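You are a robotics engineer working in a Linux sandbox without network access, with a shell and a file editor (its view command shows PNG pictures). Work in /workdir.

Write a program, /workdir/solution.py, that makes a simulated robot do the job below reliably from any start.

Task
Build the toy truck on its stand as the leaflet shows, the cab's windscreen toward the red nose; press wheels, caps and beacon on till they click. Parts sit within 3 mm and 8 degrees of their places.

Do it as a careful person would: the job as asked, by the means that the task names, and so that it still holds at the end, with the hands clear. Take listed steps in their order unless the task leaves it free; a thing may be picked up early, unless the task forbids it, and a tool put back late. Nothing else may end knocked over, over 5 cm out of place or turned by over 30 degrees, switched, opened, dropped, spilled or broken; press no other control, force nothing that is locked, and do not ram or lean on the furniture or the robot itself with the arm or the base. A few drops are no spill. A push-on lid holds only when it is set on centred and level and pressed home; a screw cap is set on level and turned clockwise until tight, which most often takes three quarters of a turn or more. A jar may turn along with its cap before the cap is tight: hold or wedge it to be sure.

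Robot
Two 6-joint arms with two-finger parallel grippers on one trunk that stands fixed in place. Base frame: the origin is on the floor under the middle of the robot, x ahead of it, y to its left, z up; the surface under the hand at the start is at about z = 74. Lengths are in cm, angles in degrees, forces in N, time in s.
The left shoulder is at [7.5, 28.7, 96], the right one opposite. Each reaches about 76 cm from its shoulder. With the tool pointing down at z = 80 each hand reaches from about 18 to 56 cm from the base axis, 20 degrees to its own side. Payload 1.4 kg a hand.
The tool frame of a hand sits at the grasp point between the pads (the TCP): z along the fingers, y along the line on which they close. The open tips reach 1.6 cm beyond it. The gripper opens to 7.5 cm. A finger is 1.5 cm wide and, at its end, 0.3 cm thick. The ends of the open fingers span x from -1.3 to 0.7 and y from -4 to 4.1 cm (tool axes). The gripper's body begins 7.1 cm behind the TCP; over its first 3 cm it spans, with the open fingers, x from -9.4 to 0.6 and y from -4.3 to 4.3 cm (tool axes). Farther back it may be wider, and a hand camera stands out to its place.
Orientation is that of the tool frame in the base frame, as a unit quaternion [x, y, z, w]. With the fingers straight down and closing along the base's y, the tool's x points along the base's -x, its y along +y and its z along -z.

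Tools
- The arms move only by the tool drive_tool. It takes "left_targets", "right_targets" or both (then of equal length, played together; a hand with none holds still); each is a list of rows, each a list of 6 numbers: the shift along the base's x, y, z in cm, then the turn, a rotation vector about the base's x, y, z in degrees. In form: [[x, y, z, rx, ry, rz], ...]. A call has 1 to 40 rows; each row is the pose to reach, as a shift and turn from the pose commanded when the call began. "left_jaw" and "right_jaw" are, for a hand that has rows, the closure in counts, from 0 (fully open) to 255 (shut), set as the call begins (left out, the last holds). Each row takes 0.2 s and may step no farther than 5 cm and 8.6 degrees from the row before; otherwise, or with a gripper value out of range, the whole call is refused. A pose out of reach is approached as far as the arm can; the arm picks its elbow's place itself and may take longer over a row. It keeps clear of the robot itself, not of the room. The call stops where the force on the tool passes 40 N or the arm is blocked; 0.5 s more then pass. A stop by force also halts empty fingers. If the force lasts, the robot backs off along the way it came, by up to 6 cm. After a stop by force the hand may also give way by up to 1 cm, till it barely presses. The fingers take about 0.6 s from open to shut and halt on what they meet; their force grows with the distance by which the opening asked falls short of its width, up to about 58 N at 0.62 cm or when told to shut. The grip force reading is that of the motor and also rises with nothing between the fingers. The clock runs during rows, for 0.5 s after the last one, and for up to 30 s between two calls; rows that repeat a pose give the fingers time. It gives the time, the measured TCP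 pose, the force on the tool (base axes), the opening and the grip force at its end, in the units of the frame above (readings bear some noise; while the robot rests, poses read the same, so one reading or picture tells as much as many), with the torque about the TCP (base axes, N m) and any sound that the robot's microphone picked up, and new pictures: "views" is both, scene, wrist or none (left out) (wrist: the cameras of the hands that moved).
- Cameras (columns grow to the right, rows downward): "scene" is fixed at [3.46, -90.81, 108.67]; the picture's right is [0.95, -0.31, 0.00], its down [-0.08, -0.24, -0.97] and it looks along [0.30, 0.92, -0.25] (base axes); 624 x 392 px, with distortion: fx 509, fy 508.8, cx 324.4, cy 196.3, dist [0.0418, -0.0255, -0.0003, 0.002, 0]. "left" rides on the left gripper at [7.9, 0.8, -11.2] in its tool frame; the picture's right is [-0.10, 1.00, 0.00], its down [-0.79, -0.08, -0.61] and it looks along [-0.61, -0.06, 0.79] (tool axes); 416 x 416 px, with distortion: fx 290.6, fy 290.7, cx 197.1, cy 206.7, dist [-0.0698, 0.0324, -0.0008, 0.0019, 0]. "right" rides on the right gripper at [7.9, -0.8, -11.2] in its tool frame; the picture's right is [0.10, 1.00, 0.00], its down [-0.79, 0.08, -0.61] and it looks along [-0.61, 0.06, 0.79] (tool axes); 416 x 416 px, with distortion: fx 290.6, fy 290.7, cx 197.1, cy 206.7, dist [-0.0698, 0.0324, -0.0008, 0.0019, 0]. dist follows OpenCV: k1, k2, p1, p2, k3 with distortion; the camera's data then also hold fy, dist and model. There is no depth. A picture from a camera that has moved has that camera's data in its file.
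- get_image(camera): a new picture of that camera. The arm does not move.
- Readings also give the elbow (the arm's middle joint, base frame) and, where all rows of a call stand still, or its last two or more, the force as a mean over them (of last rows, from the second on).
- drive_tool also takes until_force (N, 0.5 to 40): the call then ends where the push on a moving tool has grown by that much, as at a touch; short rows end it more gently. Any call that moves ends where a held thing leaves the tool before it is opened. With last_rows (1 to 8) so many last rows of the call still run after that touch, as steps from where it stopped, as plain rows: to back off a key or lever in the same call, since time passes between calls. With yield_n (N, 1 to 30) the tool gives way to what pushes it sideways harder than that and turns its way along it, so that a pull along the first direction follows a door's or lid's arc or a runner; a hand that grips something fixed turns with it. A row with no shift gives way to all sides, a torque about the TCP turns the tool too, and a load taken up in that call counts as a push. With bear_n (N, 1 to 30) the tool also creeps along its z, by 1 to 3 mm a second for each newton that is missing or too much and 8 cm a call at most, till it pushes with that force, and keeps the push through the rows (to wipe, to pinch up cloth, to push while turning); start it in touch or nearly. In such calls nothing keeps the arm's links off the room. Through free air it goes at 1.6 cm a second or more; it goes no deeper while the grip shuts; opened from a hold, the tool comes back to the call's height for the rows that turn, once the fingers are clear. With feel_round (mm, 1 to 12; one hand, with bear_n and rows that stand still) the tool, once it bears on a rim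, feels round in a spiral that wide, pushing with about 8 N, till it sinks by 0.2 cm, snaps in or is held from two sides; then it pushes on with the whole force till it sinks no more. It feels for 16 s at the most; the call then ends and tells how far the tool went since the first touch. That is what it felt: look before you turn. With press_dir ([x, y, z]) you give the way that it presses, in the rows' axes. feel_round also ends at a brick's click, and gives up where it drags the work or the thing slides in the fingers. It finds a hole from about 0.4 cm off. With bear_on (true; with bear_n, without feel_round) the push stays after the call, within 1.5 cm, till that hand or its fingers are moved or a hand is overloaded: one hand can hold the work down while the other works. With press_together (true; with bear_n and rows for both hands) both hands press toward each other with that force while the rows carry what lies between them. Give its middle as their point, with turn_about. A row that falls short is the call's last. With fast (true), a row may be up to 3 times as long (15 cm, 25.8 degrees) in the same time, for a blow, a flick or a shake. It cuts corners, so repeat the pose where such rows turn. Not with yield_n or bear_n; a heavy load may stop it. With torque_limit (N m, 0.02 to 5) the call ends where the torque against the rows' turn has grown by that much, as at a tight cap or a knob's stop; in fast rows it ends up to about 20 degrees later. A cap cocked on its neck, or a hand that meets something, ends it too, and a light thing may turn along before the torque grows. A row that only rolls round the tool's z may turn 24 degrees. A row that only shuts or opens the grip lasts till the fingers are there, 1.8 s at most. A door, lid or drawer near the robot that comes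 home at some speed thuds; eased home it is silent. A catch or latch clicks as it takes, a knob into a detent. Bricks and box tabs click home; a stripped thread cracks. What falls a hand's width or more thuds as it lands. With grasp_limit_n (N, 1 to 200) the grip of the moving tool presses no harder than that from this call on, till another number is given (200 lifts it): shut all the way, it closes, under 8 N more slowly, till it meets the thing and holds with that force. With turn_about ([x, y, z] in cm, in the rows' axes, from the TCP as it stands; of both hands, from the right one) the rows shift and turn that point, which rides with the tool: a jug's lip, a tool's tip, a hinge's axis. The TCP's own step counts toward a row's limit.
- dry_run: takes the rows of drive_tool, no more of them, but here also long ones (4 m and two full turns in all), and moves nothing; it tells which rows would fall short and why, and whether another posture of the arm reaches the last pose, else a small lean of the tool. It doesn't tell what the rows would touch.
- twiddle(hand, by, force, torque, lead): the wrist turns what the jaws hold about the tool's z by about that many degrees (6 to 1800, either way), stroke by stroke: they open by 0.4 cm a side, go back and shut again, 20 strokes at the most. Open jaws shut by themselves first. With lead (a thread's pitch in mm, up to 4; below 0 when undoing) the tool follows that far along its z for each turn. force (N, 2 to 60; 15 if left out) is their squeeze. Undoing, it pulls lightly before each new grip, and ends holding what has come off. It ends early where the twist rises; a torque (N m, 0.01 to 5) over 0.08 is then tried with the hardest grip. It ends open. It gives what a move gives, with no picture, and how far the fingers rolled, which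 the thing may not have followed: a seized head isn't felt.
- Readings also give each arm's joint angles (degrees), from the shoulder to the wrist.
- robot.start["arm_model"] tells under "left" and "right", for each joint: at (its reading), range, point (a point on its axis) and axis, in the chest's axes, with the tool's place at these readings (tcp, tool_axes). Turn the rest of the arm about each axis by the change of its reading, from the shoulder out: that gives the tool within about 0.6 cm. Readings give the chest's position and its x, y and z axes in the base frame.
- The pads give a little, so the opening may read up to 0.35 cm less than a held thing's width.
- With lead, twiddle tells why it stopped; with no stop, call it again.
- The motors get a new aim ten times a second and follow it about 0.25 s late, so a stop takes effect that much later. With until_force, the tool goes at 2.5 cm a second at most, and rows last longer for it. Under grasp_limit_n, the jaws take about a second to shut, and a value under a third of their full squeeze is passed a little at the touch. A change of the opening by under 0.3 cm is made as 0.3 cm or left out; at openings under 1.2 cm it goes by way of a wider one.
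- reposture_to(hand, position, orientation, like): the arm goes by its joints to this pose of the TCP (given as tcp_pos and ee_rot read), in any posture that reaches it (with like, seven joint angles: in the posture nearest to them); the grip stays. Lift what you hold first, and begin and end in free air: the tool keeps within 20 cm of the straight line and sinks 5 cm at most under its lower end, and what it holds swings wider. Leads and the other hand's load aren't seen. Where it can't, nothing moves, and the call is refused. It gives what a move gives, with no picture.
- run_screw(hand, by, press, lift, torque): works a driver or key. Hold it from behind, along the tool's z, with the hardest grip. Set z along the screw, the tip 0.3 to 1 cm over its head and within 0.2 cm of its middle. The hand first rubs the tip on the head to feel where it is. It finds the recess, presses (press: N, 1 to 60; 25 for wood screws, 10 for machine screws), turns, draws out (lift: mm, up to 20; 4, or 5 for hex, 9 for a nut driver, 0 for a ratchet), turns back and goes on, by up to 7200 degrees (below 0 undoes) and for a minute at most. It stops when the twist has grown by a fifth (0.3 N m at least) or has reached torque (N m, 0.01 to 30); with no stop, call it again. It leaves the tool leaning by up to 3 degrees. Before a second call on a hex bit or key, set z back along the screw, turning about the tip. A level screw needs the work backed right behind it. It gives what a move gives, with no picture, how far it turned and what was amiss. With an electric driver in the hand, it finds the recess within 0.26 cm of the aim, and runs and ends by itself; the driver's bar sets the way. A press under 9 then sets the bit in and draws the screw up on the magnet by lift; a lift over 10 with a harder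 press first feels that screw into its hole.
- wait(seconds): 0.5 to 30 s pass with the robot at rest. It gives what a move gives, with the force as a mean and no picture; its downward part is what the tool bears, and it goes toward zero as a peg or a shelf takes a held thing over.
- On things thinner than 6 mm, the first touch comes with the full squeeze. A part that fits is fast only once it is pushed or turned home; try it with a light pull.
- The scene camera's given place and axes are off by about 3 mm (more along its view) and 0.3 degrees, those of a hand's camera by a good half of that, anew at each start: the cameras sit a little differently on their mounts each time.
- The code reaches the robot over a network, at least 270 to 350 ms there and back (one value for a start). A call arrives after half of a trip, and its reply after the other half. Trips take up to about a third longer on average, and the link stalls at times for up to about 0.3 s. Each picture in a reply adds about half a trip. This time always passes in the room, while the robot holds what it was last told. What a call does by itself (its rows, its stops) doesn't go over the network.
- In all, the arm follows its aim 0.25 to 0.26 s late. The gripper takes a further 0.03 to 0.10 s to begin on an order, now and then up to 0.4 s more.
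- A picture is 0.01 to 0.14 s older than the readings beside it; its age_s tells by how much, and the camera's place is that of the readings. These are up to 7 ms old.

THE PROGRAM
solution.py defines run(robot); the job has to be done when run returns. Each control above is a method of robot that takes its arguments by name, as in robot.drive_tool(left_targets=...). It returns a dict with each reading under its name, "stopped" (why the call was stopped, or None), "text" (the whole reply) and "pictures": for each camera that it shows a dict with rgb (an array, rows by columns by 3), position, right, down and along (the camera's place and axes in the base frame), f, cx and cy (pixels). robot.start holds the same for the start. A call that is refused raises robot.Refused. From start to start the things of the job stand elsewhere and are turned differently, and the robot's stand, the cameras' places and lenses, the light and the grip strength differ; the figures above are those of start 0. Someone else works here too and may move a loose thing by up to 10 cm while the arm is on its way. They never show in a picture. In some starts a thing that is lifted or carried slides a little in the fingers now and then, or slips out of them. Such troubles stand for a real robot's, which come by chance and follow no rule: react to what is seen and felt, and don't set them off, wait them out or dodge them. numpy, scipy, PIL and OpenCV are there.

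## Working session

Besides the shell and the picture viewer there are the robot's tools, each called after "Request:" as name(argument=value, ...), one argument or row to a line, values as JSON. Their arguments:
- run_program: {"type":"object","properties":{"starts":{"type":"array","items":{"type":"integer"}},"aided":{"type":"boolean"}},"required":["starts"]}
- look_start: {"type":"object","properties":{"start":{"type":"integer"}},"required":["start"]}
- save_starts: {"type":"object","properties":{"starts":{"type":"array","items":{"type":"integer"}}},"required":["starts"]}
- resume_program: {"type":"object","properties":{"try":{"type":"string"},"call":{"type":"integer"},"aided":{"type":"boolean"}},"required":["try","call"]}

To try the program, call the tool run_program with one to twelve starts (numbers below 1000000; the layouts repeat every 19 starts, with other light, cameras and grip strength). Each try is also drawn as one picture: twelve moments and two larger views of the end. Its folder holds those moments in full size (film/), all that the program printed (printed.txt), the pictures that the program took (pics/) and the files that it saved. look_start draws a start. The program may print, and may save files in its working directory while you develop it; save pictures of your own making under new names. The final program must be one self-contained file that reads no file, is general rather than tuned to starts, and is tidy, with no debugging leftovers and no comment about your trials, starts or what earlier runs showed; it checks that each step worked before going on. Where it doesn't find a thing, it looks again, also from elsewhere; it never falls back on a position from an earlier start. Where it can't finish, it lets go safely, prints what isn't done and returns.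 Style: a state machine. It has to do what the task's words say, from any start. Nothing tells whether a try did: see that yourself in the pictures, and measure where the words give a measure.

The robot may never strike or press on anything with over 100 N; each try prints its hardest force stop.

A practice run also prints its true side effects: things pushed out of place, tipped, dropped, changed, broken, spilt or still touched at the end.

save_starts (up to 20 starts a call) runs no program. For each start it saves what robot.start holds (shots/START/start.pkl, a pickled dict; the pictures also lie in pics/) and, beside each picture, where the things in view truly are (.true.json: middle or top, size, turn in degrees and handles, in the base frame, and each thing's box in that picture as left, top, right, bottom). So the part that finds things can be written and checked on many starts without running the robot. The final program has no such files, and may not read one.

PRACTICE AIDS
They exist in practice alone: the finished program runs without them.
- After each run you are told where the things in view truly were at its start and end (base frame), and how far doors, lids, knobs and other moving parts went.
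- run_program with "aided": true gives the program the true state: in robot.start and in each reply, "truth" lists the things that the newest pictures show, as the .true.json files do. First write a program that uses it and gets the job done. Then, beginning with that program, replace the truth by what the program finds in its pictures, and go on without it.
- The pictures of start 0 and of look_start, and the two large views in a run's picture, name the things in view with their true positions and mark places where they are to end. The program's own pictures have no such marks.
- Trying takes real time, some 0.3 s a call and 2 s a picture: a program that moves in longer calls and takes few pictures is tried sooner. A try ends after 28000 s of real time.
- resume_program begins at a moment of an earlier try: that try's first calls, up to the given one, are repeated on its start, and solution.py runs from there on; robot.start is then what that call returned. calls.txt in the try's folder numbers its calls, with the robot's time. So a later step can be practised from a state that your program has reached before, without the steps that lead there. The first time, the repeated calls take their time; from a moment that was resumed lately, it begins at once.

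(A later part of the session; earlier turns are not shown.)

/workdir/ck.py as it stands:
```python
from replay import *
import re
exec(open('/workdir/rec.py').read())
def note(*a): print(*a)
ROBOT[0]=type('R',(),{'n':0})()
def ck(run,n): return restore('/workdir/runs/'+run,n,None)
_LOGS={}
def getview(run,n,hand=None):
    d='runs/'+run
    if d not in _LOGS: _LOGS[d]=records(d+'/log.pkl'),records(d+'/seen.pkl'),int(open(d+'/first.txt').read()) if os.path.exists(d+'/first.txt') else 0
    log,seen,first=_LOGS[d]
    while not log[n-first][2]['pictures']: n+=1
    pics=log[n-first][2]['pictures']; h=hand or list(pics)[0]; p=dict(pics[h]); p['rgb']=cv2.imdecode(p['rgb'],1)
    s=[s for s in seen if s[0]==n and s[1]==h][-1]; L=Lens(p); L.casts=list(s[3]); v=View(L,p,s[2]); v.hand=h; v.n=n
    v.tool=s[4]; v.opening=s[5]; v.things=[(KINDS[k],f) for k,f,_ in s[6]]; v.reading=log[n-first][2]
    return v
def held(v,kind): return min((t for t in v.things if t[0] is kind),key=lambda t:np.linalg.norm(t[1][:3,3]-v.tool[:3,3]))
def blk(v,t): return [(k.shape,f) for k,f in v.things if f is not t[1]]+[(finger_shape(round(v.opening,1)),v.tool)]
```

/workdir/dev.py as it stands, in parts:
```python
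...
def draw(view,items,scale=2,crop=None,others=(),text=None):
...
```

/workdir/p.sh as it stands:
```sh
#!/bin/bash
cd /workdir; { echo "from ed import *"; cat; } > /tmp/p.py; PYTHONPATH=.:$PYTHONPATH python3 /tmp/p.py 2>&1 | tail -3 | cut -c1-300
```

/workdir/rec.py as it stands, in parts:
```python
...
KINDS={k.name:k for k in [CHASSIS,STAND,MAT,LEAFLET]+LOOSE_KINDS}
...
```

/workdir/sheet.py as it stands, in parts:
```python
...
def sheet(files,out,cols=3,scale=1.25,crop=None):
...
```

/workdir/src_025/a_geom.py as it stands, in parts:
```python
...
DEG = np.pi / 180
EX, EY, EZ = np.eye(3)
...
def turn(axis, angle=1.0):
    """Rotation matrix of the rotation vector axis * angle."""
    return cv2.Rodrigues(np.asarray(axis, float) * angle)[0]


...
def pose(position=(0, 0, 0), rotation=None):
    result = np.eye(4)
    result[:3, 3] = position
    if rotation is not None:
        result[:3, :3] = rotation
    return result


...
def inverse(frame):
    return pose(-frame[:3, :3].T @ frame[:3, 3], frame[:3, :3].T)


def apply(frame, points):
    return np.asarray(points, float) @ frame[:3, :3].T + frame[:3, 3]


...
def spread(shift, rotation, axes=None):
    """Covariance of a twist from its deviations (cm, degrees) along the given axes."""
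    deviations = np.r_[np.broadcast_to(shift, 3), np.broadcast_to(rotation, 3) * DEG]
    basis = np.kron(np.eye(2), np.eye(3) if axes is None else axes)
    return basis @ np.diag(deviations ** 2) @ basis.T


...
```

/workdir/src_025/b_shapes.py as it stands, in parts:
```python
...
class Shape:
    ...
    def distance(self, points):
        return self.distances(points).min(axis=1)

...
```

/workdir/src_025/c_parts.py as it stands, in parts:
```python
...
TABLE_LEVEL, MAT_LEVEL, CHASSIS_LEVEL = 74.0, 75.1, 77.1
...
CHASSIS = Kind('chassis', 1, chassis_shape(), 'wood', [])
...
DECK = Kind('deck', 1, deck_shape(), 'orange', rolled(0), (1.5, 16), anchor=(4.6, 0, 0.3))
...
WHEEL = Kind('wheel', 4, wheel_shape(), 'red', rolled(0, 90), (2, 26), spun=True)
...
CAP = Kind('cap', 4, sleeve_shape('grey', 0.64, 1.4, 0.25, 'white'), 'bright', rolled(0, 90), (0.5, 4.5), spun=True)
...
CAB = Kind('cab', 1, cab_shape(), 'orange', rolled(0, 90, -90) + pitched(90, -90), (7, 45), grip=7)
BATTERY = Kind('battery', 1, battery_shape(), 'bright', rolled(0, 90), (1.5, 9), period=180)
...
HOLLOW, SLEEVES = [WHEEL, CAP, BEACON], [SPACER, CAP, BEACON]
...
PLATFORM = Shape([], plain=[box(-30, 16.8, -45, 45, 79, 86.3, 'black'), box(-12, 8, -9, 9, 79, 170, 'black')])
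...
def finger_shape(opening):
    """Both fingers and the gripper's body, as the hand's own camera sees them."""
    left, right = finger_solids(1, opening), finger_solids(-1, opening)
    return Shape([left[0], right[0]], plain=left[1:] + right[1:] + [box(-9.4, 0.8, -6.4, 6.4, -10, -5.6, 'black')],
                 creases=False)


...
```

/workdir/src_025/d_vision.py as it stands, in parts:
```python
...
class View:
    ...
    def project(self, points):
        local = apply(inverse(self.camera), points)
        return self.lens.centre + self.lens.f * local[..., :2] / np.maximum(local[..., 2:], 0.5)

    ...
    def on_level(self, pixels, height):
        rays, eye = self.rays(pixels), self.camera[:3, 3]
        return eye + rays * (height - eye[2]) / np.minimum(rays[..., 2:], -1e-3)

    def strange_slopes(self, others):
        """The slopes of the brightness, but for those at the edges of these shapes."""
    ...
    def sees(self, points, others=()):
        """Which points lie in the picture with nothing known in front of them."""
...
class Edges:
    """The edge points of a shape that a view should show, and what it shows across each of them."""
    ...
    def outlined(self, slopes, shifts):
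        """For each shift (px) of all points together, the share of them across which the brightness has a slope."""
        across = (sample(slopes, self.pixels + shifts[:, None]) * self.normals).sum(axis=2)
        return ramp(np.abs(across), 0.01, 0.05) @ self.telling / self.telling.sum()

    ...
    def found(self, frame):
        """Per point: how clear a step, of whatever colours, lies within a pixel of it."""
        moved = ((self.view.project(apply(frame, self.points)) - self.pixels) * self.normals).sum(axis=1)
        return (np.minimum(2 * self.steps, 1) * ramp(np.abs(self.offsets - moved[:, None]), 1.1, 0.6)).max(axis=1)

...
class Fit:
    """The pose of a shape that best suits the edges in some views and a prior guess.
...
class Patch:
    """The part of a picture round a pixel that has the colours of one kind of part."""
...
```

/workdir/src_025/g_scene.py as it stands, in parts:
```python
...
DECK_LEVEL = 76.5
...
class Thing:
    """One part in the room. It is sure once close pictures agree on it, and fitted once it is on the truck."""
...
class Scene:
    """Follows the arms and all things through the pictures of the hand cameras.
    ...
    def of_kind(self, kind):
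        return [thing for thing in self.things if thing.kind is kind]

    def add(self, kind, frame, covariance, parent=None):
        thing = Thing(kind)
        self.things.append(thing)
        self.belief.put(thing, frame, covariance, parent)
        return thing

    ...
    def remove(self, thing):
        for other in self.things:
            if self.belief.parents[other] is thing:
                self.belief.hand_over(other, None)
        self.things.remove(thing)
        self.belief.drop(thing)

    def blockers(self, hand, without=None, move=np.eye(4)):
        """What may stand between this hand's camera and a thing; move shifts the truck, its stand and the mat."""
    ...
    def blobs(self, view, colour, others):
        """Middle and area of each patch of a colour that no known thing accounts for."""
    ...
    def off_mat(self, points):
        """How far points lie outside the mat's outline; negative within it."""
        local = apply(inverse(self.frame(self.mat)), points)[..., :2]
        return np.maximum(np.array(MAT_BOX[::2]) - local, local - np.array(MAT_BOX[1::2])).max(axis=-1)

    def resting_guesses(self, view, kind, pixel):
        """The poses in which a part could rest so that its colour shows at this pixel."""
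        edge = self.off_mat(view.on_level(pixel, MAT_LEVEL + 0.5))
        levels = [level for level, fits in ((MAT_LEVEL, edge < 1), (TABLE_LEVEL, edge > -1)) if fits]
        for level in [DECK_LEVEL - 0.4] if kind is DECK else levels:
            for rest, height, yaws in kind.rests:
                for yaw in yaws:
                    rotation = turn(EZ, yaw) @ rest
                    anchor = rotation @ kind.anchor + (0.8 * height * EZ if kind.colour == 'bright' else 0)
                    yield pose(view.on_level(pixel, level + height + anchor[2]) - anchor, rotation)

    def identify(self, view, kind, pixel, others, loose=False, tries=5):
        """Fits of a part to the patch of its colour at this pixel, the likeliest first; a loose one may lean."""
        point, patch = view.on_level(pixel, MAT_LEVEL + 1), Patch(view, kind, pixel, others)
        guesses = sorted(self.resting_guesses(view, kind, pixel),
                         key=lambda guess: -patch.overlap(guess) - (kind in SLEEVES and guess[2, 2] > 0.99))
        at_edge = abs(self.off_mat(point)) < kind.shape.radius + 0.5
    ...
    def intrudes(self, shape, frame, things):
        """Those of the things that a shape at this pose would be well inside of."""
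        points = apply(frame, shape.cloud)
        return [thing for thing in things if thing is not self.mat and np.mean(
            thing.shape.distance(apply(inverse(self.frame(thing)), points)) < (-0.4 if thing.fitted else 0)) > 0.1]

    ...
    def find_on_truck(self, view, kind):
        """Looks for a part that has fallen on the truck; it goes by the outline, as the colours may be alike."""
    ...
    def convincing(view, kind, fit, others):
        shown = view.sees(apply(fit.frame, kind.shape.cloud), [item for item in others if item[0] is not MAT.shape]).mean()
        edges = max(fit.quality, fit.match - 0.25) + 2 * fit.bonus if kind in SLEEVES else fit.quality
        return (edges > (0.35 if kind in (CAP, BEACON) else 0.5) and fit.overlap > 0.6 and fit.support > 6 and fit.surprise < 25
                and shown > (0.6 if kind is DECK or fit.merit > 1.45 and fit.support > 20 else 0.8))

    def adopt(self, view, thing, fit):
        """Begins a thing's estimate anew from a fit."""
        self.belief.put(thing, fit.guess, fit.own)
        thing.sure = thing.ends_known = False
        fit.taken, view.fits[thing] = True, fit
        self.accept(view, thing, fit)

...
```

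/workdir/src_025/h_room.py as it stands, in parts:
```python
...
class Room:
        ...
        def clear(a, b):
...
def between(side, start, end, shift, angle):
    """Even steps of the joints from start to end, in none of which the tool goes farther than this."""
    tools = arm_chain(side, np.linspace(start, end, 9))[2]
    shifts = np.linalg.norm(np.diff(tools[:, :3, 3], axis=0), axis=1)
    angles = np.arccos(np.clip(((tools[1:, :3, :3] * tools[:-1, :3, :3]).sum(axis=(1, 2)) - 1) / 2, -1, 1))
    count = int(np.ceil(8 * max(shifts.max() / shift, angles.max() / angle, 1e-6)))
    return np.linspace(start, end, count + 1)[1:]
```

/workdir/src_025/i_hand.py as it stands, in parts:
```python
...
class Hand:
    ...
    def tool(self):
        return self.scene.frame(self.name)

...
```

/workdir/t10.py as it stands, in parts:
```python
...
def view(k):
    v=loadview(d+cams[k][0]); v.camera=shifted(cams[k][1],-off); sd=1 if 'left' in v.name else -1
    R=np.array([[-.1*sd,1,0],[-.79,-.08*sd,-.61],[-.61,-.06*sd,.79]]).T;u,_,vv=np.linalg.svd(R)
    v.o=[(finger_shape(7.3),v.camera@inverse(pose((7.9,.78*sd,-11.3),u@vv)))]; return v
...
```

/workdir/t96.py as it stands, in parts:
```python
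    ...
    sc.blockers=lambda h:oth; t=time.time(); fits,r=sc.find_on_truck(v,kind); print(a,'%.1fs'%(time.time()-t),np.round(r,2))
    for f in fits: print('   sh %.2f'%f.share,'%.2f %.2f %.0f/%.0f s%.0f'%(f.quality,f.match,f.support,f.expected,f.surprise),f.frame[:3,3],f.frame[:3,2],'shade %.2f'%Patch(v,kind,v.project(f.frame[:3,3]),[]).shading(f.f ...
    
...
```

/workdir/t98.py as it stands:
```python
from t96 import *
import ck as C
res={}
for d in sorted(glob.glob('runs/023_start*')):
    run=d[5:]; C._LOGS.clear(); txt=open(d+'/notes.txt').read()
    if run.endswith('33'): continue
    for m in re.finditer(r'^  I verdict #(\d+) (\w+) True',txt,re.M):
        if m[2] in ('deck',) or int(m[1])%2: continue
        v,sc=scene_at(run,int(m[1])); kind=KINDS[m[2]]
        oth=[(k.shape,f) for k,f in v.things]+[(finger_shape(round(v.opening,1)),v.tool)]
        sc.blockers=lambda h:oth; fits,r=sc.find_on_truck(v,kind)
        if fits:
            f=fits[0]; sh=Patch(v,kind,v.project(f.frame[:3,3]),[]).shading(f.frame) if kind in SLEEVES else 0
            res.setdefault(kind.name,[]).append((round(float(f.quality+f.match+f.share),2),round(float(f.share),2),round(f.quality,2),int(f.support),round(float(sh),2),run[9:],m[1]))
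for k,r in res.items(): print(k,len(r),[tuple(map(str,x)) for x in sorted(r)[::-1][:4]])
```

View /workdir/v/a.png

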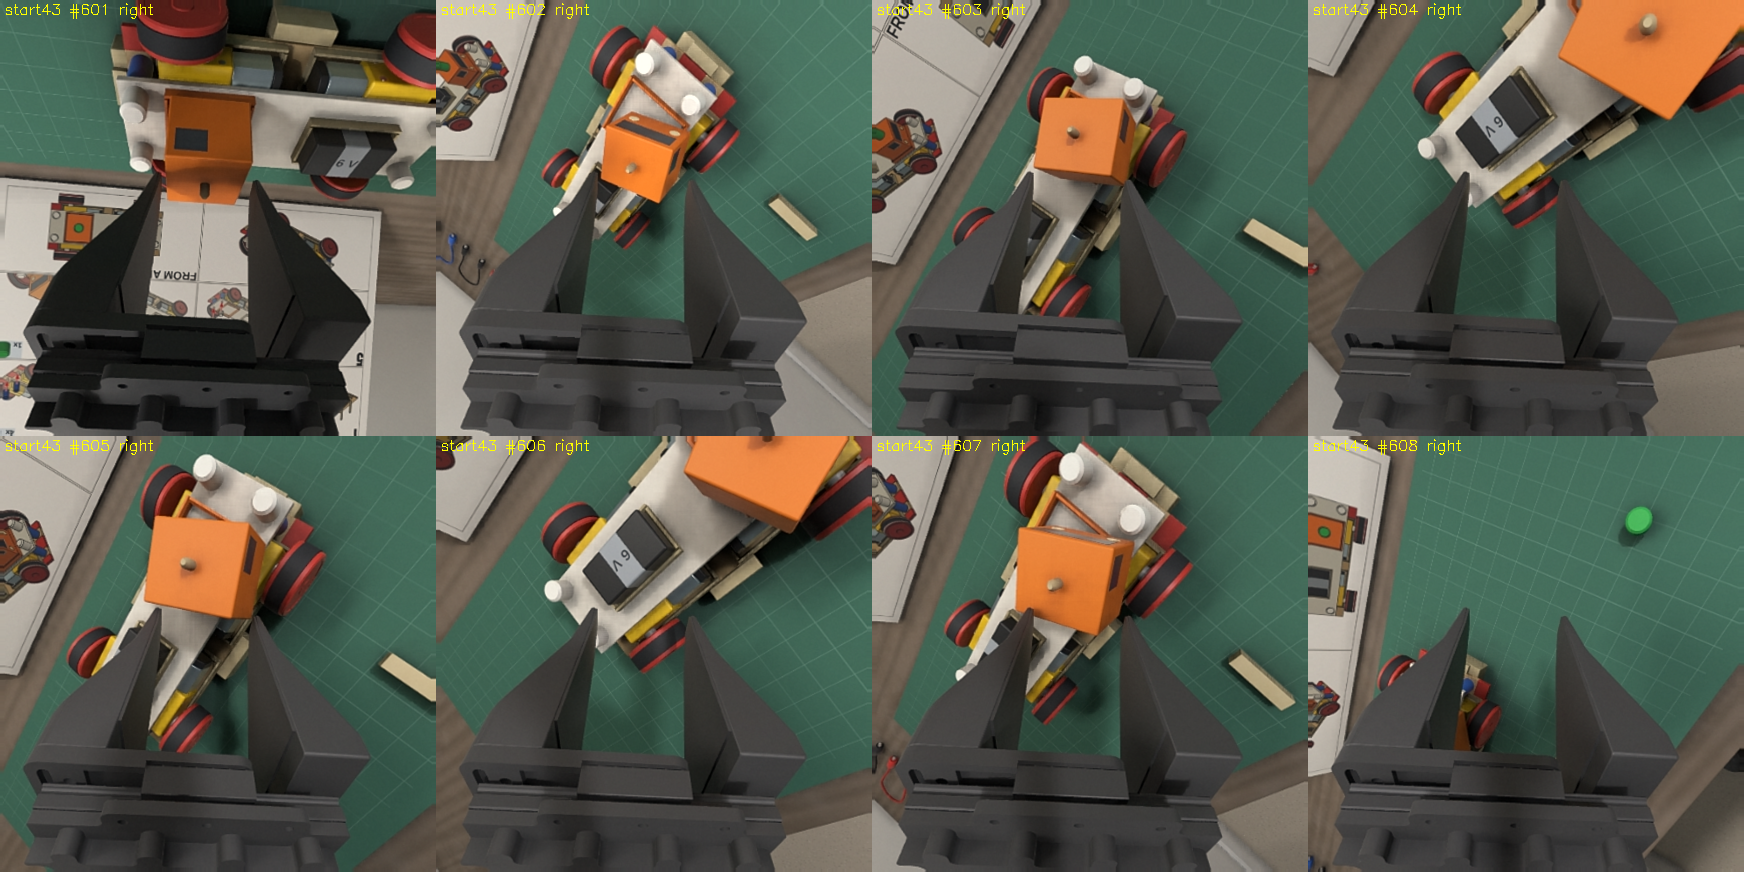

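```bash
cd /workdir && sed -n 88,200p src/d_vision.py
```

```text
    def on_level(self, pixels, height):
        rays, eye = self.rays(pixels), self.camera[:3, 3]
        return eye + rays * (height - eye[2]) / np.minimum(rays[..., 2:], -1e-3)

    def strange_slopes(self, others):
        """The slopes of the brightness, but for those at the edges of these shapes."""
        slopes = np.dstack(np.gradient(cv2.GaussianBlur(np.log(self.rgb.sum(axis=2) + 10), (0, 0), 0.9))[::-1])
        for shape, frame in others:
            edges = Edges(self, shape, frame, 0, [item for item in others if item[1] is not frame])
            for pixel in edges.pixels.round().astype(int).tolist() if len(edges.points) else ():
                cv2.circle(slopes, pixel, 3, (0, 0), -1)
        return slopes

    def sees(self, points, others=()):
        """Which points lie in the picture with nothing known in front of them."""
        pixels = np.round(self.project(points)).astype(int)
        seen = ((pixels >= 0) & (pixels < self.lens.size)).all(axis=1)
        seen &= (points - self.camera[:3, 3]) @ self.camera[:3, 2] > 1
        seen[seen] = self.lens.inside[pixels[seen, 1], pixels[seen, 0]]
        eye = self.camera[:3, 3]
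        rays = unit(points - eye)
        for shape, frame in others:
            to_middle = apply(frame, shape.middle) - eye
            near = seen & (to_middle @ to_middle - (rays @ to_middle) ** 2 < (shape.radius + 0.2) ** 2)
            if near.any():
                back = inverse(frame)
                seen[near] = ~shape.hides(apply(back, eye), apply(back, points[near]), grow=0.05, short=0.2)
        return seen


def sample(image, pixels):
    return cv2.remap(image, pixels[..., 0].astype(np.float32), pixels[..., 1].astype(np.float32),
                     cv2.INTER_LINEAR, borderMode=cv2.BORDER_REPLICATE)


class Edges:
    """The edge points of a shape that a view should show, and what it shows across each of them."""

    STEP = 0.5

    def __init__(self, view, shape, frame, reach, others=()):
        self.view = view
        eye = apply(inverse(frame), view.camera[:3, 3])
        sight = eye - shape.points
        left, right = (sight * shape.left).sum(axis=1) > 0, (sight * shape.right).sum(axis=1) > 0
        index = np.flatnonzero((left != right) | (left & shape.sharp))
        index = index[view.sees(apply(frame, shape.points[index]), others)]
        if len(index):
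            index = index[~shape.hides(eye, shape.points[index], grow=-0.01)]
        self.points, self.weights = shape.points[index], shape.weights[index]
        if not len(index):
            return
        self.pixels = view.project(apply(frame, self.points))
        along = view.project(apply(frame, self.points + 0.01 * shape.tangents[index])) - self.pixels
        along = unit(along)
        rightward = np.c_[-along[:, 1], along[:, 0]]
        left, right = left[index], right[index]
        self.normals = np.where(left[:, None], rightward, -rightward)
        inner = np.where(left, shape.colours[index, 0], shape.colours[index, 1])
        outer = np.where(left & right, shape.colours[index, 1], -1)
        beside = view.rays(self.pixels + 1.5 * self.normals) @ frame[:3, :3]
        before_own = outer < 0
        before_own[before_own] = shape.hides(eye, eye + 200 * beside[before_own])
        outer[before_own] = 0
        self.telling = np.where((outer < 0) & (inner > 0) | shape.telling[index], 1.0, 0.1) * self.weights
        self.telling[inner == COLOURS.index('black')] *= 0.35
        self.along, self.inner, self.outer = along, inner, outer
        if reach:
            self.scan(reach)

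    def best_shifts(self, radius, count=1):
        """The shifts (px) of all points together at which the colours beside them suit best."""
        chosen = np.flatnonzero((self.inner > 0) & (self.telling > 0.5 * self.weights))
        chosen = chosen[::max(1, len(chosen) // 250)]
        if not len(chosen):
            return np.zeros((1, 2))
        steps = np.arange(-int(radius / 2), int(radius / 2) + 1) * 2
        shifts = np.stack(np.meshgrid(steps, steps), axis=-1).reshape(-1, 2)
        shares = []
        for side in (-2.5, 2.5):
            pixels = np.round(self.pixels[chosen] + side * self.normals[chosen]).astype(int) + shifts[:, None]
            pixels = pixels.clip(0, np.array(self.view.lens.size) - 1)
            shares.append(self.view.shares[pixels[..., 1], pixels[..., 0], self.inner[chosen]])
        scores = (shares[0] * (1 - shares[1])) @ self.weights[chosen] * (1 - 0.1 * (shifts ** 2).sum(axis=1) / radius ** 2)
        best = []
        for _ in range(count):
            best.append(shifts[scores.argmax()])
            scores[np.linalg.norm(shifts - best[-1], axis=1) < 7] = -1
        return np.array(best)

    def outlined(self, slopes, shifts):
        """For each shift (px) of all points together, the share of them across which the brightness has a slope."""
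        across = (sample(slopes, self.pixels + shifts[:, None]) * self.normals).sum(axis=2)
        return ramp(np.abs(across), 0.01, 0.05) @ self.telling / self.telling.sum()

    def scan(self, reach):
        """Finds the colour steps across each point and rates how well they suit its faces."""
        along, inner, outer = self.along, self.inner, self.outer
        pad = 5
        steps = np.arange(-int(reach / self.STEP) - pad, int(reach / self.STEP) + pad + 1) * self.STEP
        line = self.pixels[:, None] + steps[None, :, None] * self.normals[:, None]
        rgb = sum(sample(self.view.rgb, line + k * along[:, None]) for k in (-1, 0, 1)) / 3
        change = rgb[:, 4:] + rgb[:, 3:-1] - rgb[:, 1:-3] - rgb[:, :-4]
        level = cv2.blur(rgb.mean(axis=2), (13, 1))[:, 2:-2] + 25
        grey = change.mean(axis=2)
        strength = np.sqrt(0.5 * grey ** 2 + 1.5 * ((change - grey[..., None]) ** 2).sum(axis=2))
        before, here, after = (strength[:, pad - 2 + k:strength.shape[1] - pad + 2 + k] for k in (-1, 0, 1))
        bend = np.minimum(before - 2 * here + after, -1e-6)
        self.offsets = steps[pad:-pad] + self.STEP * np.clip(0.5 * (before - after) / bend, -0.5, 0.5)
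        contrast = here / level[:, pad - 2:level.shape[1] - pad + 2]
        column, row = np.moveaxis(np.round(line).astype(int).clip(0, np.array(self.view.lens.size) - 1), -1, 0)
        own, other = (self.view.shares[row, column, colour[:, None]] for colour in (inner, np.maximum(outer, 0)))
        middle = rgb.shape[1] // 2
```

```bash
cd /workdir && ./p.sh <<'E'
between('g_scene','    def find_on_truck(self, view, kind):','    @staticmethod\n    def convincing','''    def find_on_truck(self, view, kind):
        """Looks for a part that lies on the truck or on its rims; it goes by the outline, as the colours may be alike."""
        lead, others, rated = self.frame(self.lead), self.blockers(view.hand), []
        grid = np.array(list(product(np.arange(-2.2, 2.3, 0.12), np.arange(-2.6, 2.7, 0.12), (0, 0.55))))
        slopes, own = view.strange_slopes(others), spread([0.3, 0.3, 0.2], [8, 8, 12])
        for along, (rest, height, yaws) in product((-6.6, -2.2, 2.2, 6.6), kind.rests):
            middle = np.array([along, 0, height + 0.2])
            places = apply(lead, grid + middle - 0.2 * EZ)
            gaps = np.min([shape.distance(apply(inverse(frame), places)) for shape, frame in others], axis=0)
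            places = places[(gaps > 0.8 * kind.shape.half.min()) & (gaps < 1.2 * height + 0.1) & view.sees(places, others)]
            for yaw in np.r_[yaws, np.add(yaws, 10 * DEG)] if len(yaws) > 1 else yaws:
                frame = lead @ pose(middle, turn(EZ, yaw) @ rest)
                edges = Edges(view, kind.shape, frame, 0)
                if len(places) and len(edges.points) > 20:
                    shares = edges.outlined(slopes, view.project(places) - view.project(frame[:3, 3]))
                    rated.append((shares.max(), pose(places[shares.argmax()], frame[:3, :3])))
        best, least = None, 1.68
        for share, guess in sorted(rated, key=lambda item: -item[0])[:8]:
            fit = Fit(kind.shape, guess, own, [view], others, (4, 2.5, 1.5, 0.9)[kind in SLEEVES:])
            shading = Patch(view, kind, view.project(fit.frame[:3, 3]), []).shading(fit.frame) if kind in SLEEVES else 0.6
            fit.guess, fit.own, fit.merit = guess, own, share + fit.quality + fit.match + shading - 0.6
            DEBUG.append((share, fit))
            if fit.support > 10 and fit.merit > least:
                best, least = fit, fit.merit
        if best:
            thing = self.add(kind, best.guess, own)
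            thing.astray = True
            self.adopt(view, thing, best)
        return bool(best)

''')
E
cat > t102.py <<'E'
from ck import *
import sys,time,glob
import builtins
DEBUG=[]; Scene.find_on_truck.__globals__['DEBUG']=DEBUG
def scene_at(run,n):
    v=getview(run,n); sc=Scene.__new__(Scene)
    lead=[f for k,f in v.things if k is DECK and f[2,3]>79.5 and np.linalg.norm(f[:3,3]-v.tool[:3,3])>3] or [f for k,f in v.things if k is CHASSIS]
    sc.lead=0; sc.frame=lambda k:lead[0]; sc.add=lambda *a:Thing(CAB); sc.adopt=lambda *a:0; return v,sc
ims=[]
for a in sys.argv[1:]:
    run,n,kind=a.split(':'); run=run.replace('_','_start'); v,sc=scene_at(run,int(n)); kind=KINDS[kind]
    oth=[(k.shape,f) for k,f in v.things if not(k is CAP and np.linalg.norm(f[:2,3]-[46.2,0.3])<1) and not (k is CAB and kind is CAB)]+[(finger_shape(round(v.opening,1)),v.tool)]
    sc.blockers=lambda h:oth; t=time.time(); DEBUG.clear(); r=sc.find_on_truck(v,kind); print(a,'%.1fs'%(time.time()-t),r)
    D=sorted(DEBUG,key=lambda d:-d[1].merit)
    for sh,f in D[:2]: print('   merit %.2f sh %.2f'%(f.merit,sh),'%.2f %.2f %.0f/%.0f s%.0f'%(f.quality,f.match,f.support,f.expected,f.surprise),f.frame[:3,3],f.frame[:3,2])
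    if not D: continue
    f=D[0][1]; p=v.project(f.frame[:3,3]).astype(int); c=np.clip(p-90,0,250)
    ims.append(draw(v,[(kind.shape,f.frame)],2,[c[0],c[1],c[0]+180,c[1]+180],text=a))
sheet(ims,'v/a.png',4,1)
E
export OMP_NUM_THREADS=1 OPENBLAS_NUM_THREADS=1; head -20 replay.py; python3 t102.py 025_43:602:cab 025_43:603:cab 025_43:604:cab 025_43:605:cab 025_43:606:cab 025_43:607:cab 025_43:611:cab 025_43:612:cab; grep -n "cap" t98.py | head -5
```

```text
from dev import *
def records(f):
    f=open(f,'rb'); out=[]
    try:
        while 1: out.append(pickle.load(f))
    except EOFError: return out
def loadlog(d,pics=True):
    log=records(d+'/log.pkl')
    if len(log)==1: log=log[0]
    for n,kw,r in log:
        for p in r['pictures'].values():
            if pics: p['rgb']=cv2.imdecode(p['rgb'],1)
    return log
def brief(v): return ' '.join('%s:%.2f/%d/%.0f'%(str(k)[:3],x.quality,x.support,x.surprise) for k,x in v.fits.items() if x.expected>8)
NAMES={'drive motor':'motor','bottle cap wheel':'wheel','spacer':'spacer','post cap':'cap','truck cab':'cab','battery pack':'battery','truck deck':'deck','beacon':'beacon'}
def truth(s):
    out={}
    for f in glob.glob(f'/workdir/shots/{s%19}/pics/*.true.json'):
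        for t in json.load(open(f))['things']:
            if t['name'] in NAMES: out[(NAMES[t['name']],tuple(t['centre']))]=t
025_43:602:cab 7.1s True
   merit 2.19 sh 0.46 0.81 0.92 167/205 s2 [51.59 -2.85 82.  ] [ 0.01 -0.01  1.  ]
   merit 1.58 sh 0.44 0.50 0.64 76/153 s3 [51.53 -3.25 82.53] [ 0.38 -0.93 -0.04]
025_43:603:cab 7.1s False
   merit 1.36 sh 0.43 0.35 0.58 40/116 s4 [52.06 -3.01 82.2 ] [0.93 0.36 0.11]
   merit 1.33 sh 0.42 0.36 0.55 57/156 s0 [51.95 -3.17 82.16] [0.03 0.   1.  ]
025_43:604:cab 2.9s True
   merit 1.77 sh 0.81 0.45 0.51 63/138 s2 [51.38 -3.61 82.14] [-0.41  0.91  0.06]
   merit 1.59 sh 0.81 0.37 0.41 14/39 s2 [51.67 -3.57 82.22] [ 0.42 -0.9   0.08]
025_43:605:cab 5.5s False
   merit 1.46 sh 0.48 0.44 0.54 54/124 s2 [51.89 -3.12 82.51] [0.9  0.41 0.14]
   merit 1.41 sh 0.39 0.45 0.57 54/121 s2 [52.06 -3.04 81.96] [-0.   -0.03  1.  ]
025_43:606:cab 2.6s True
   merit 2.03 sh 0.91 0.53 0.59 24/45 s2 [50.65 -3.92 82.13] [-0.27 -0.95  0.16]
   merit 1.93 sh 0.91 0.48 0.54 24/49 s2 [50.72 -3.89 82.15] [ 0.26  0.95 -0.17]
025_43:607:cab 5.8s False
   merit 1.45 sh 0.27 0.53 0.64 79/148 s2 [51.88 -3.59 82.02] [ 0.01 -0.02  1.  ]
   merit 1.06 sh 0.27 0.31 0.48 48/154 s1 [51.58 -4.1  82.71] [-0.45  0.89  0.04]
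025_43:611:cab 7.1s False
   merit 1.09 sh 0.28 0.30 0.52 43/142 s7 [52.51 -3.64 82.36] [-0.02 -0.98  0.18]
   merit 1.09 sh 0.29 0.33 0.47 42/128 s4 [52.64 -4.16 81.85] [ 0.04 -0.99 -0.15]
025_43:612:cab 6.5s False
   merit 0.92 sh 0.35 0.21 0.36 20/94 s3 [51.95 -4.19 82.44] [-0.14  0.97 -0.19]
   merit 0.92 sh 0.32 0.15 0.45 18/120 s2 [51.52 -4.69 82.26] [ 0.06 -0.15  0.99]
```

```bash
cd /workdir && grep -n "class Patch" -A48 src/d_vision.py
```

```text
336:class Patch:
337-    """The part of a picture round a pixel that has the colours of one kind of part."""
338-
339-    def __init__(self, view, kind, pixel, others):
340-        self.view, self.kind, self.shape = view, kind, kind.shape
341-        radius = 1.7 * kind.shape.radius * view.lens.f / np.linalg.norm(view.on_level(pixel, MAT_LEVEL + 1) - view.camera[:3, 3])
342-        pixel = np.clip(pixel, 0, np.array(view.lens.size) - 1)
343-        self.corner = np.maximum(np.round(pixel - radius - 4), 0).astype(int)
344-        window = tuple(slice(low, int(middle + radius + 5)) for low, middle in zip(self.corner[::-1], pixel[::-1]))
345-        self.clear = view.lens.inside[window].astype(np.uint8)
346-        for shape, frame in others:
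347-            if shape.radius < 20 or shape is LEAFLET.shape and kind.colour == 'bright':
348-                silhouette(view, shape, frame, self.clear, 0, self.corner)
349-        self.own = np.max([view.share(colour)[window] for colour in kind.colours], axis=0) * self.clear
350-        key = ((view.share(kind.colour)[window] > 0.5) * self.clear).astype(np.uint8)
351-        count, labels, stats, middles = cv2.connectedComponentsWithStats(key)
352-        apart = np.linalg.norm(middles[1:] + self.corner - pixel, axis=1) - np.sqrt(stats[1:, cv2.CC_STAT_AREA])
353-        self.key = labels == (1 + apart.argmin() if count > 1 else -1)
354-        self.pixels = np.moveaxis(np.mgrid[:self.clear.shape[0], :self.clear.shape[1]][::-1], 0, -1) + self.corner
355-        self.near = (np.linalg.norm(self.pixels - pixel, axis=-1) < 0.84 * radius) & (self.clear > 0)
356-        self.rgb = np.dstack([view.rgb[window], self.own * (0 if kind.colour == 'bright' else 200)])
357-
358-    def overlap(self, frame):
359-        """How well the shape at this pose covers the patch, and the patch fills it (0 to 1)."""
360-        mask = np.zeros(self.clear.shape, np.uint8)
361-        silhouette(self.view, self.shape, frame, mask, 1, self.corner)
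362-        mask = (mask & self.clear) > 0
363-        return self.own[mask].sum() / (mask.sum() + (self.key & ~mask).sum() + 1)
364-
365-    def shading(self, frame):
366-        """The share of the variation round the pixel that a softly lit sleeve at this pose explains."""
367-        back, planes = inverse(frame), self.shape.solids[0].planes
368-        eye, rays = apply(back, self.view.camera[:3, 3]), self.view.rays(self.pixels) @ back[:3, :3].T
369-        rates = rays @ planes[:, :3].T
370-        crossings = -(planes[:, :3] @ eye + planes[:, 3]) / np.where(np.abs(rates) < 1e-9, 1e-9, rates)
371-        entries = np.where(rates < 0, crossings, 0)
372-        depths = entries.max(axis=-1, keepdims=True)
373-        hit = depths < np.where(rates >= 0, crossings, 999).min(axis=-1, keepdims=True)
374-        hole = np.linalg.norm((eye + depths * rays)[..., :2], axis=-1) < 0.26
375-        terms = hit * np.dstack([hit, planes[entries.argmax(axis=-1), :3], hole])
376-        terms, rgb = cv2.GaussianBlur(terms.astype(np.float32), (0, 0), 0.8)[self.near], self.rgb[self.near]
377-        if len(rgb) < 50:
378-            return 0.0
379-        terms, rgb = terms - terms.mean(axis=0), rgb - rgb.mean(axis=0)
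380-        damping = np.diag([1, *[1 + 0.01 * hit.sum()] * 3, 1])
381-        rest = rgb - terms @ np.linalg.solve(terms.T @ terms + damping, terms.T @ rgb)
382-        return 1 - (rest ** 2).sum() / ((rgb ** 2).sum() + 1)
383-
384-    def rate(self, fit):
```

```bash
cd /workdir && ./p.sh <<'E'
between('g_scene','    def find_on_truck(self, view, kind):','    @staticmethod\n    def convincing','''    def find_on_truck(self, view, kind):
        """Looks for a part that lies on the truck or on its rims. Tells whether it was found."""
        others = self.blockers(view.hand)
        fits = list((self.outlines_on_truck if kind.colour == 'bright' else self.colours_on_truck)(view, kind, others))
        if fits:
            best = max(fits, key=lambda fit: fit.merit)
            thing = self.add(kind, best.guess, best.own)
            thing.astray = True
            self.adopt(view, thing, best)
        return bool(fits)

    def colours_on_truck(self, view, kind, others):
        """Good fits of a part to the patches of its colour in front of the truck."""
        lead = self.frame(self.lead)
        alike = [(shape, frame) for shape, frame in others if shape is kind.shape or kind is WHEEL and shape is CHASSIS.shape]
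        near = alike + others[-2:]
        for pixel, area in self.blobs(view, kind.colour, near):
            point = view.on_level(pixel, lead[2, 3] + 1)
            size = area * (np.linalg.norm(point - view.camera[:3, 3]) / view.lens.f) ** 2
            if (np.abs(apply(inverse(lead), point)[:2]) < [11, 6.5]).all() and size > kind.sizes[0]:
                for fit in self.identify(view, kind, pixel, near, loose=True, levels=lead[2, 3] + np.array([0.1, 0.8])):
                    DEBUG.append((fit.overlap, fit))
                    if self.convincing(view, kind, fit, near) and not self.intrudes(kind.shape, fit.frame, self.things):
                        yield fit

    def outlines_on_truck(self, view, kind, others):
        """Good fits of a pale part to the outlines on the truck that nothing known accounts for."""
        lead, rated = self.frame(self.lead), []
        grid = np.array(list(product(np.arange(-2.2, 2.3, 0.12), np.arange(-2.6, 2.7, 0.12), (0, 0.5)[:1 + (kind is BATTERY)])))
        slopes, own = view.strange_slopes(others), spread([0.3, 0.3, 0.1 + 0.1 * (kind is BATTERY)], [8, 8, 12])
        for along, (rest, height, yaws) in product((-6.6, -2.2, 2.2, 6.6), kind.rests):
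            middle = np.array([along, 0, height])
            places = apply(lead, grid + middle)
            gaps = np.min([shape.distance(apply(inverse(frame), places)) for shape, frame in others], axis=0)
            places = places[(gaps > 0.8 * kind.shape.half.min()) & view.sees(places, others)]
            for yaw in yaws:
                frame = lead @ pose(middle, turn(EZ, yaw) @ rest)
                edges = Edges(view, kind.shape, frame, 0)
                if len(places) and len(edges.points) > 20:
                    shares = edges.outlined(slopes, view.project(places) - view.project(frame[:3, 3]))
                    rated.append((shares.max(), pose(places[shares.argmax()], frame[:3, :3])))
        for share, guess in sorted(rated, key=lambda item: -item[0])[:6]:
            fit = Fit(kind.shape, guess, own, [view], others, (2.5, 1.5, 0.9))
            shading = Patch(view, kind, view.project(fit.frame[:3, 3]), []).shading(fit.frame) if kind in SLEEVES else 0.6
            fit.guess, fit.own, fit.merit = guess, own, share + fit.quality + fit.match + shading - 0.6
            DEBUG.append((share, fit))
            if fit.support > 10 and fit.merit > 1.68:
                yield fit

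''')
sub('g_scene','''    def resting_guesses(self, view, kind, pixel):
        """The poses in which a part could rest so that its colour shows at this pixel."""
        edge = self.off_mat(view.on_level(pixel, MAT_LEVEL + 0.5))
        levels = [level for level, fits in ((MAT_LEVEL, edge < 1), (TABLE_LEVEL, edge > -1)) if fits]
        for level in [DECK_LEVEL - 0.4] if kind is DECK else levels:
            for rest, height, yaws in kind.rests:
                for yaw in yaws:
                    rotation = turn(EZ, yaw) @ rest
                    anchor = rotation @ kind.anchor + (0.8 * height * EZ if kind.colour == 'bright' else 0)
                    yield pose(view.on_level(pixel, level + height + anchor[2]) - anchor, rotation)

    def identify(self, view, kind, pixel, others, loose=False, tries=5):
        """Fits of a part to the patch of its colour at this pixel, the likeliest first; a loose one may lean."""
        point, patch = view.on_level(pixel, MAT_LEVEL + 1), Patch(view, kind, pixel, others)
        guesses = sorted(self.resting_guesses(view, kind, pixel),
''','''    def resting_guesses(self, view, kind, pixel, levels):
        """The poses in which a part could rest, on these levels or else on the mat or table, and show at this pixel."""
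        edge = self.off_mat(view.on_level(pixel, MAT_LEVEL + 0.5))
        levels = levels or [level for level, fits in ((MAT_LEVEL, edge < 1), (TABLE_LEVEL, edge > -1)) if fits]
        for level in [DECK_LEVEL - 0.4] if kind is DECK else levels:
            for rest, height, yaws in kind.rests:
                for yaw in yaws:
                    rotation = turn(EZ, yaw) @ rest
                    anchor = rotation @ kind.anchor + (0.8 * height * EZ if kind.colour == 'bright' else 0)
                    yield pose(view.on_level(pixel, level + height + anchor[2]) - anchor, rotation)

    def identify(self, view, kind, pixel, others, loose=False, tries=5, levels=()):
        """Fits of a part to the patch of its colour at this pixel, the likeliest first; a loose one may lean."""
        point, patch = view.on_level(pixel, MAT_LEVEL + 1), Patch(view, kind, pixel, others)
        guesses = sorted(self.resting_guesses(view, kind, pixel, levels),
''')
sub('g_scene','levels=lead[2, 3] + np.array([0.1, 0.8])):','levels=[lead[2, 3] + 0.1, lead[2, 3] + 0.8]):')
E
sed -n 384,396p src/d_vision.py
cat > t102.py <<'E'
from ck import *
import sys,time,glob
DEBUG=[]; Scene.find_on_truck.__globals__['DEBUG']=DEBUG
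ims=[]
for a in sys.argv[1:]:
    run,n,kind,c=a.split(':'); run=run.replace('_','_start'); kind=KINDS[kind]
    job,_=ck(run,int(c)); sc=job.scene; v=getview(run,int(n)); v.fits={}
    for t in list(sc.of_kind(kind)):
        if np.linalg.norm(sc.frame(t)[:2,3]-sc.frame(sc.lead)[:2,3])<10 and (kind.count==1 or t is sc.of_kind(kind)[-1]): sc.remove(t)
    oth=[(PLATFORM,np.eye(4))]+[(t.shape,sc.frame(t)) for t in sc.things]+[(PLATFORM,np.eye(4)),(finger_shape(round(v.opening,1)),v.tool)]
    sc.blockers=lambda h:oth; sc.adopt=lambda v,t,f:print('   ADOPT',f.frame[:3,3],f.frame[:3,2])
    t=time.time(); DEBUG.clear(); r=sc.find_on_truck(v,kind); print(a,'%.1fs'%(time.time()-t),r)
    D=sorted(DEBUG,key=lambda d:-d[1].merit)
    for sh,f in D[:2]: print('   merit %.2f sh %.2f'%(f.merit,sh),'%.2f %.2f %.0f/%.0f s%.0f'%(f.quality,f.match,f.support,f.expected,f.surprise),f.frame[:3,3],f.frame[:3,2])
    if not D: continue
    f=D[0][1]; p=v.project(f.frame[:3,3]).astype(int); c=np.clip(p-90,0,250)
    ims.append(draw(v,[(kind.shape,f.frame)],2,[c[0],c[1],c[0]+180,c[1]+180],text=a))
sheet(ims,'v/a.png',4,1)
E
export OMP_NUM_THREADS=1 OPENBLAS_NUM_THREADS=1; python3 t102.py 025_43:{602,603,604,605,606,607,611,612}:cab:603
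```

```text
    def rate(self, fit):
        """Gives a fit its merit. A small sleeve's outline says little about how it lies, so its shading counts too."""
        fit.overlap = self.overlap(fit.frame)
        fit.bonus = self.shading(fit.frame) - 0.85 if self.kind in SLEEVES else 0
        fit.merit = fit.quality + fit.overlap + 5 * fit.bonus
        return fit.merit

    def filling(self, frame):
        """The share of what shows of the shape at this pose that has its colours."""
        mask = np.zeros(self.clear.shape, np.uint8)
        silhouette(self.view, self.shape, frame, mask, 1, self.corner)
        mask = (mask & self.clear) > 0
        return (self.own[mask].sum() + 20) / (mask.sum() + 20)
   ADOPT [51.59 -2.85 81.99] [ 0.01 -0.01  1.  ]
025_43:602:cab:603 0.1s True
   merit 1.49 sh 0.77 0.81 0.92 168/207 s1 [51.59 -2.85 81.99] [ 0.01 -0.01  1.  ]
   merit 1.38 sh 0.76 0.70 0.80 110/156 s1 [51.59 -2.83 81.97] [ 0.   -0.01  1.  ]
   ADOPT [51.7  -2.99 81.92] [-0.   -0.01  1.  ]
025_43:603:cab:603 0.1s True
   merit 1.43 sh 0.86 0.66 0.92 101/153 s2 [51.7  -2.99 81.92] [-0.   -0.01  1.  ]
   merit 1.27 sh 0.87 0.48 0.72 73/153 s1 [51.72 -3.01 81.89] [-0.01  0.    1.  ]
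   ADOPT [51.5  -2.7  82.53] [ 0.41 -0.91 -0.07]
025_43:604:cab:603 0.1s True
   merit 1.80 sh 0.97 0.92 1.00 42/45 s1 [51.52 -2.81 81.88] [ 0.41 -0.91  0.01]
   merit 1.57 sh 0.94 0.71 0.79 73/103 s1 [51.5  -2.7  82.53] [ 0.41 -0.91 -0.07]
   ADOPT [51.66 -2.95 81.98] [-0.01 -0.    1.  ]
025_43:605:cab:603 0.1s True
   merit 1.44 sh 0.87 0.66 0.84 101/152 s2 [51.66 -2.95 81.98] [-0.01 -0.    1.  ]
   merit 1.19 sh 0.74 0.53 0.81 94/177 s2 [51.93 -3.2  82.6 ] [-0.28 -0.12  0.95]
025_43:606:cab:603 0.1s False
   merit 1.29 sh 0.88 0.49 0.80 43/89 s1 [51.17 -2.71 82.36] [ 0.41 -0.9   0.11]
   merit 1.28 sh 0.88 0.48 0.74 56/116 s0 [51.16 -2.72 82.26] [ 0.42 -0.9   0.12]
   ADOPT [51.89 -3.6  82.  ] [-0. -0.  1.]
025_43:607:cab:603 0.1s True
   merit 1.42 sh 0.84 0.65 0.85 133/203 s1 [51.89 -3.6  82.  ] [-0. -0.  1.]
   merit 1.35 sh 0.84 0.58 0.73 89/152 s1 [51.9  -3.59 82.  ] [-0. -0.  1.]
025_43:611:cab:603 0.0s False
025_43:612:cab:603 0.0s False
```

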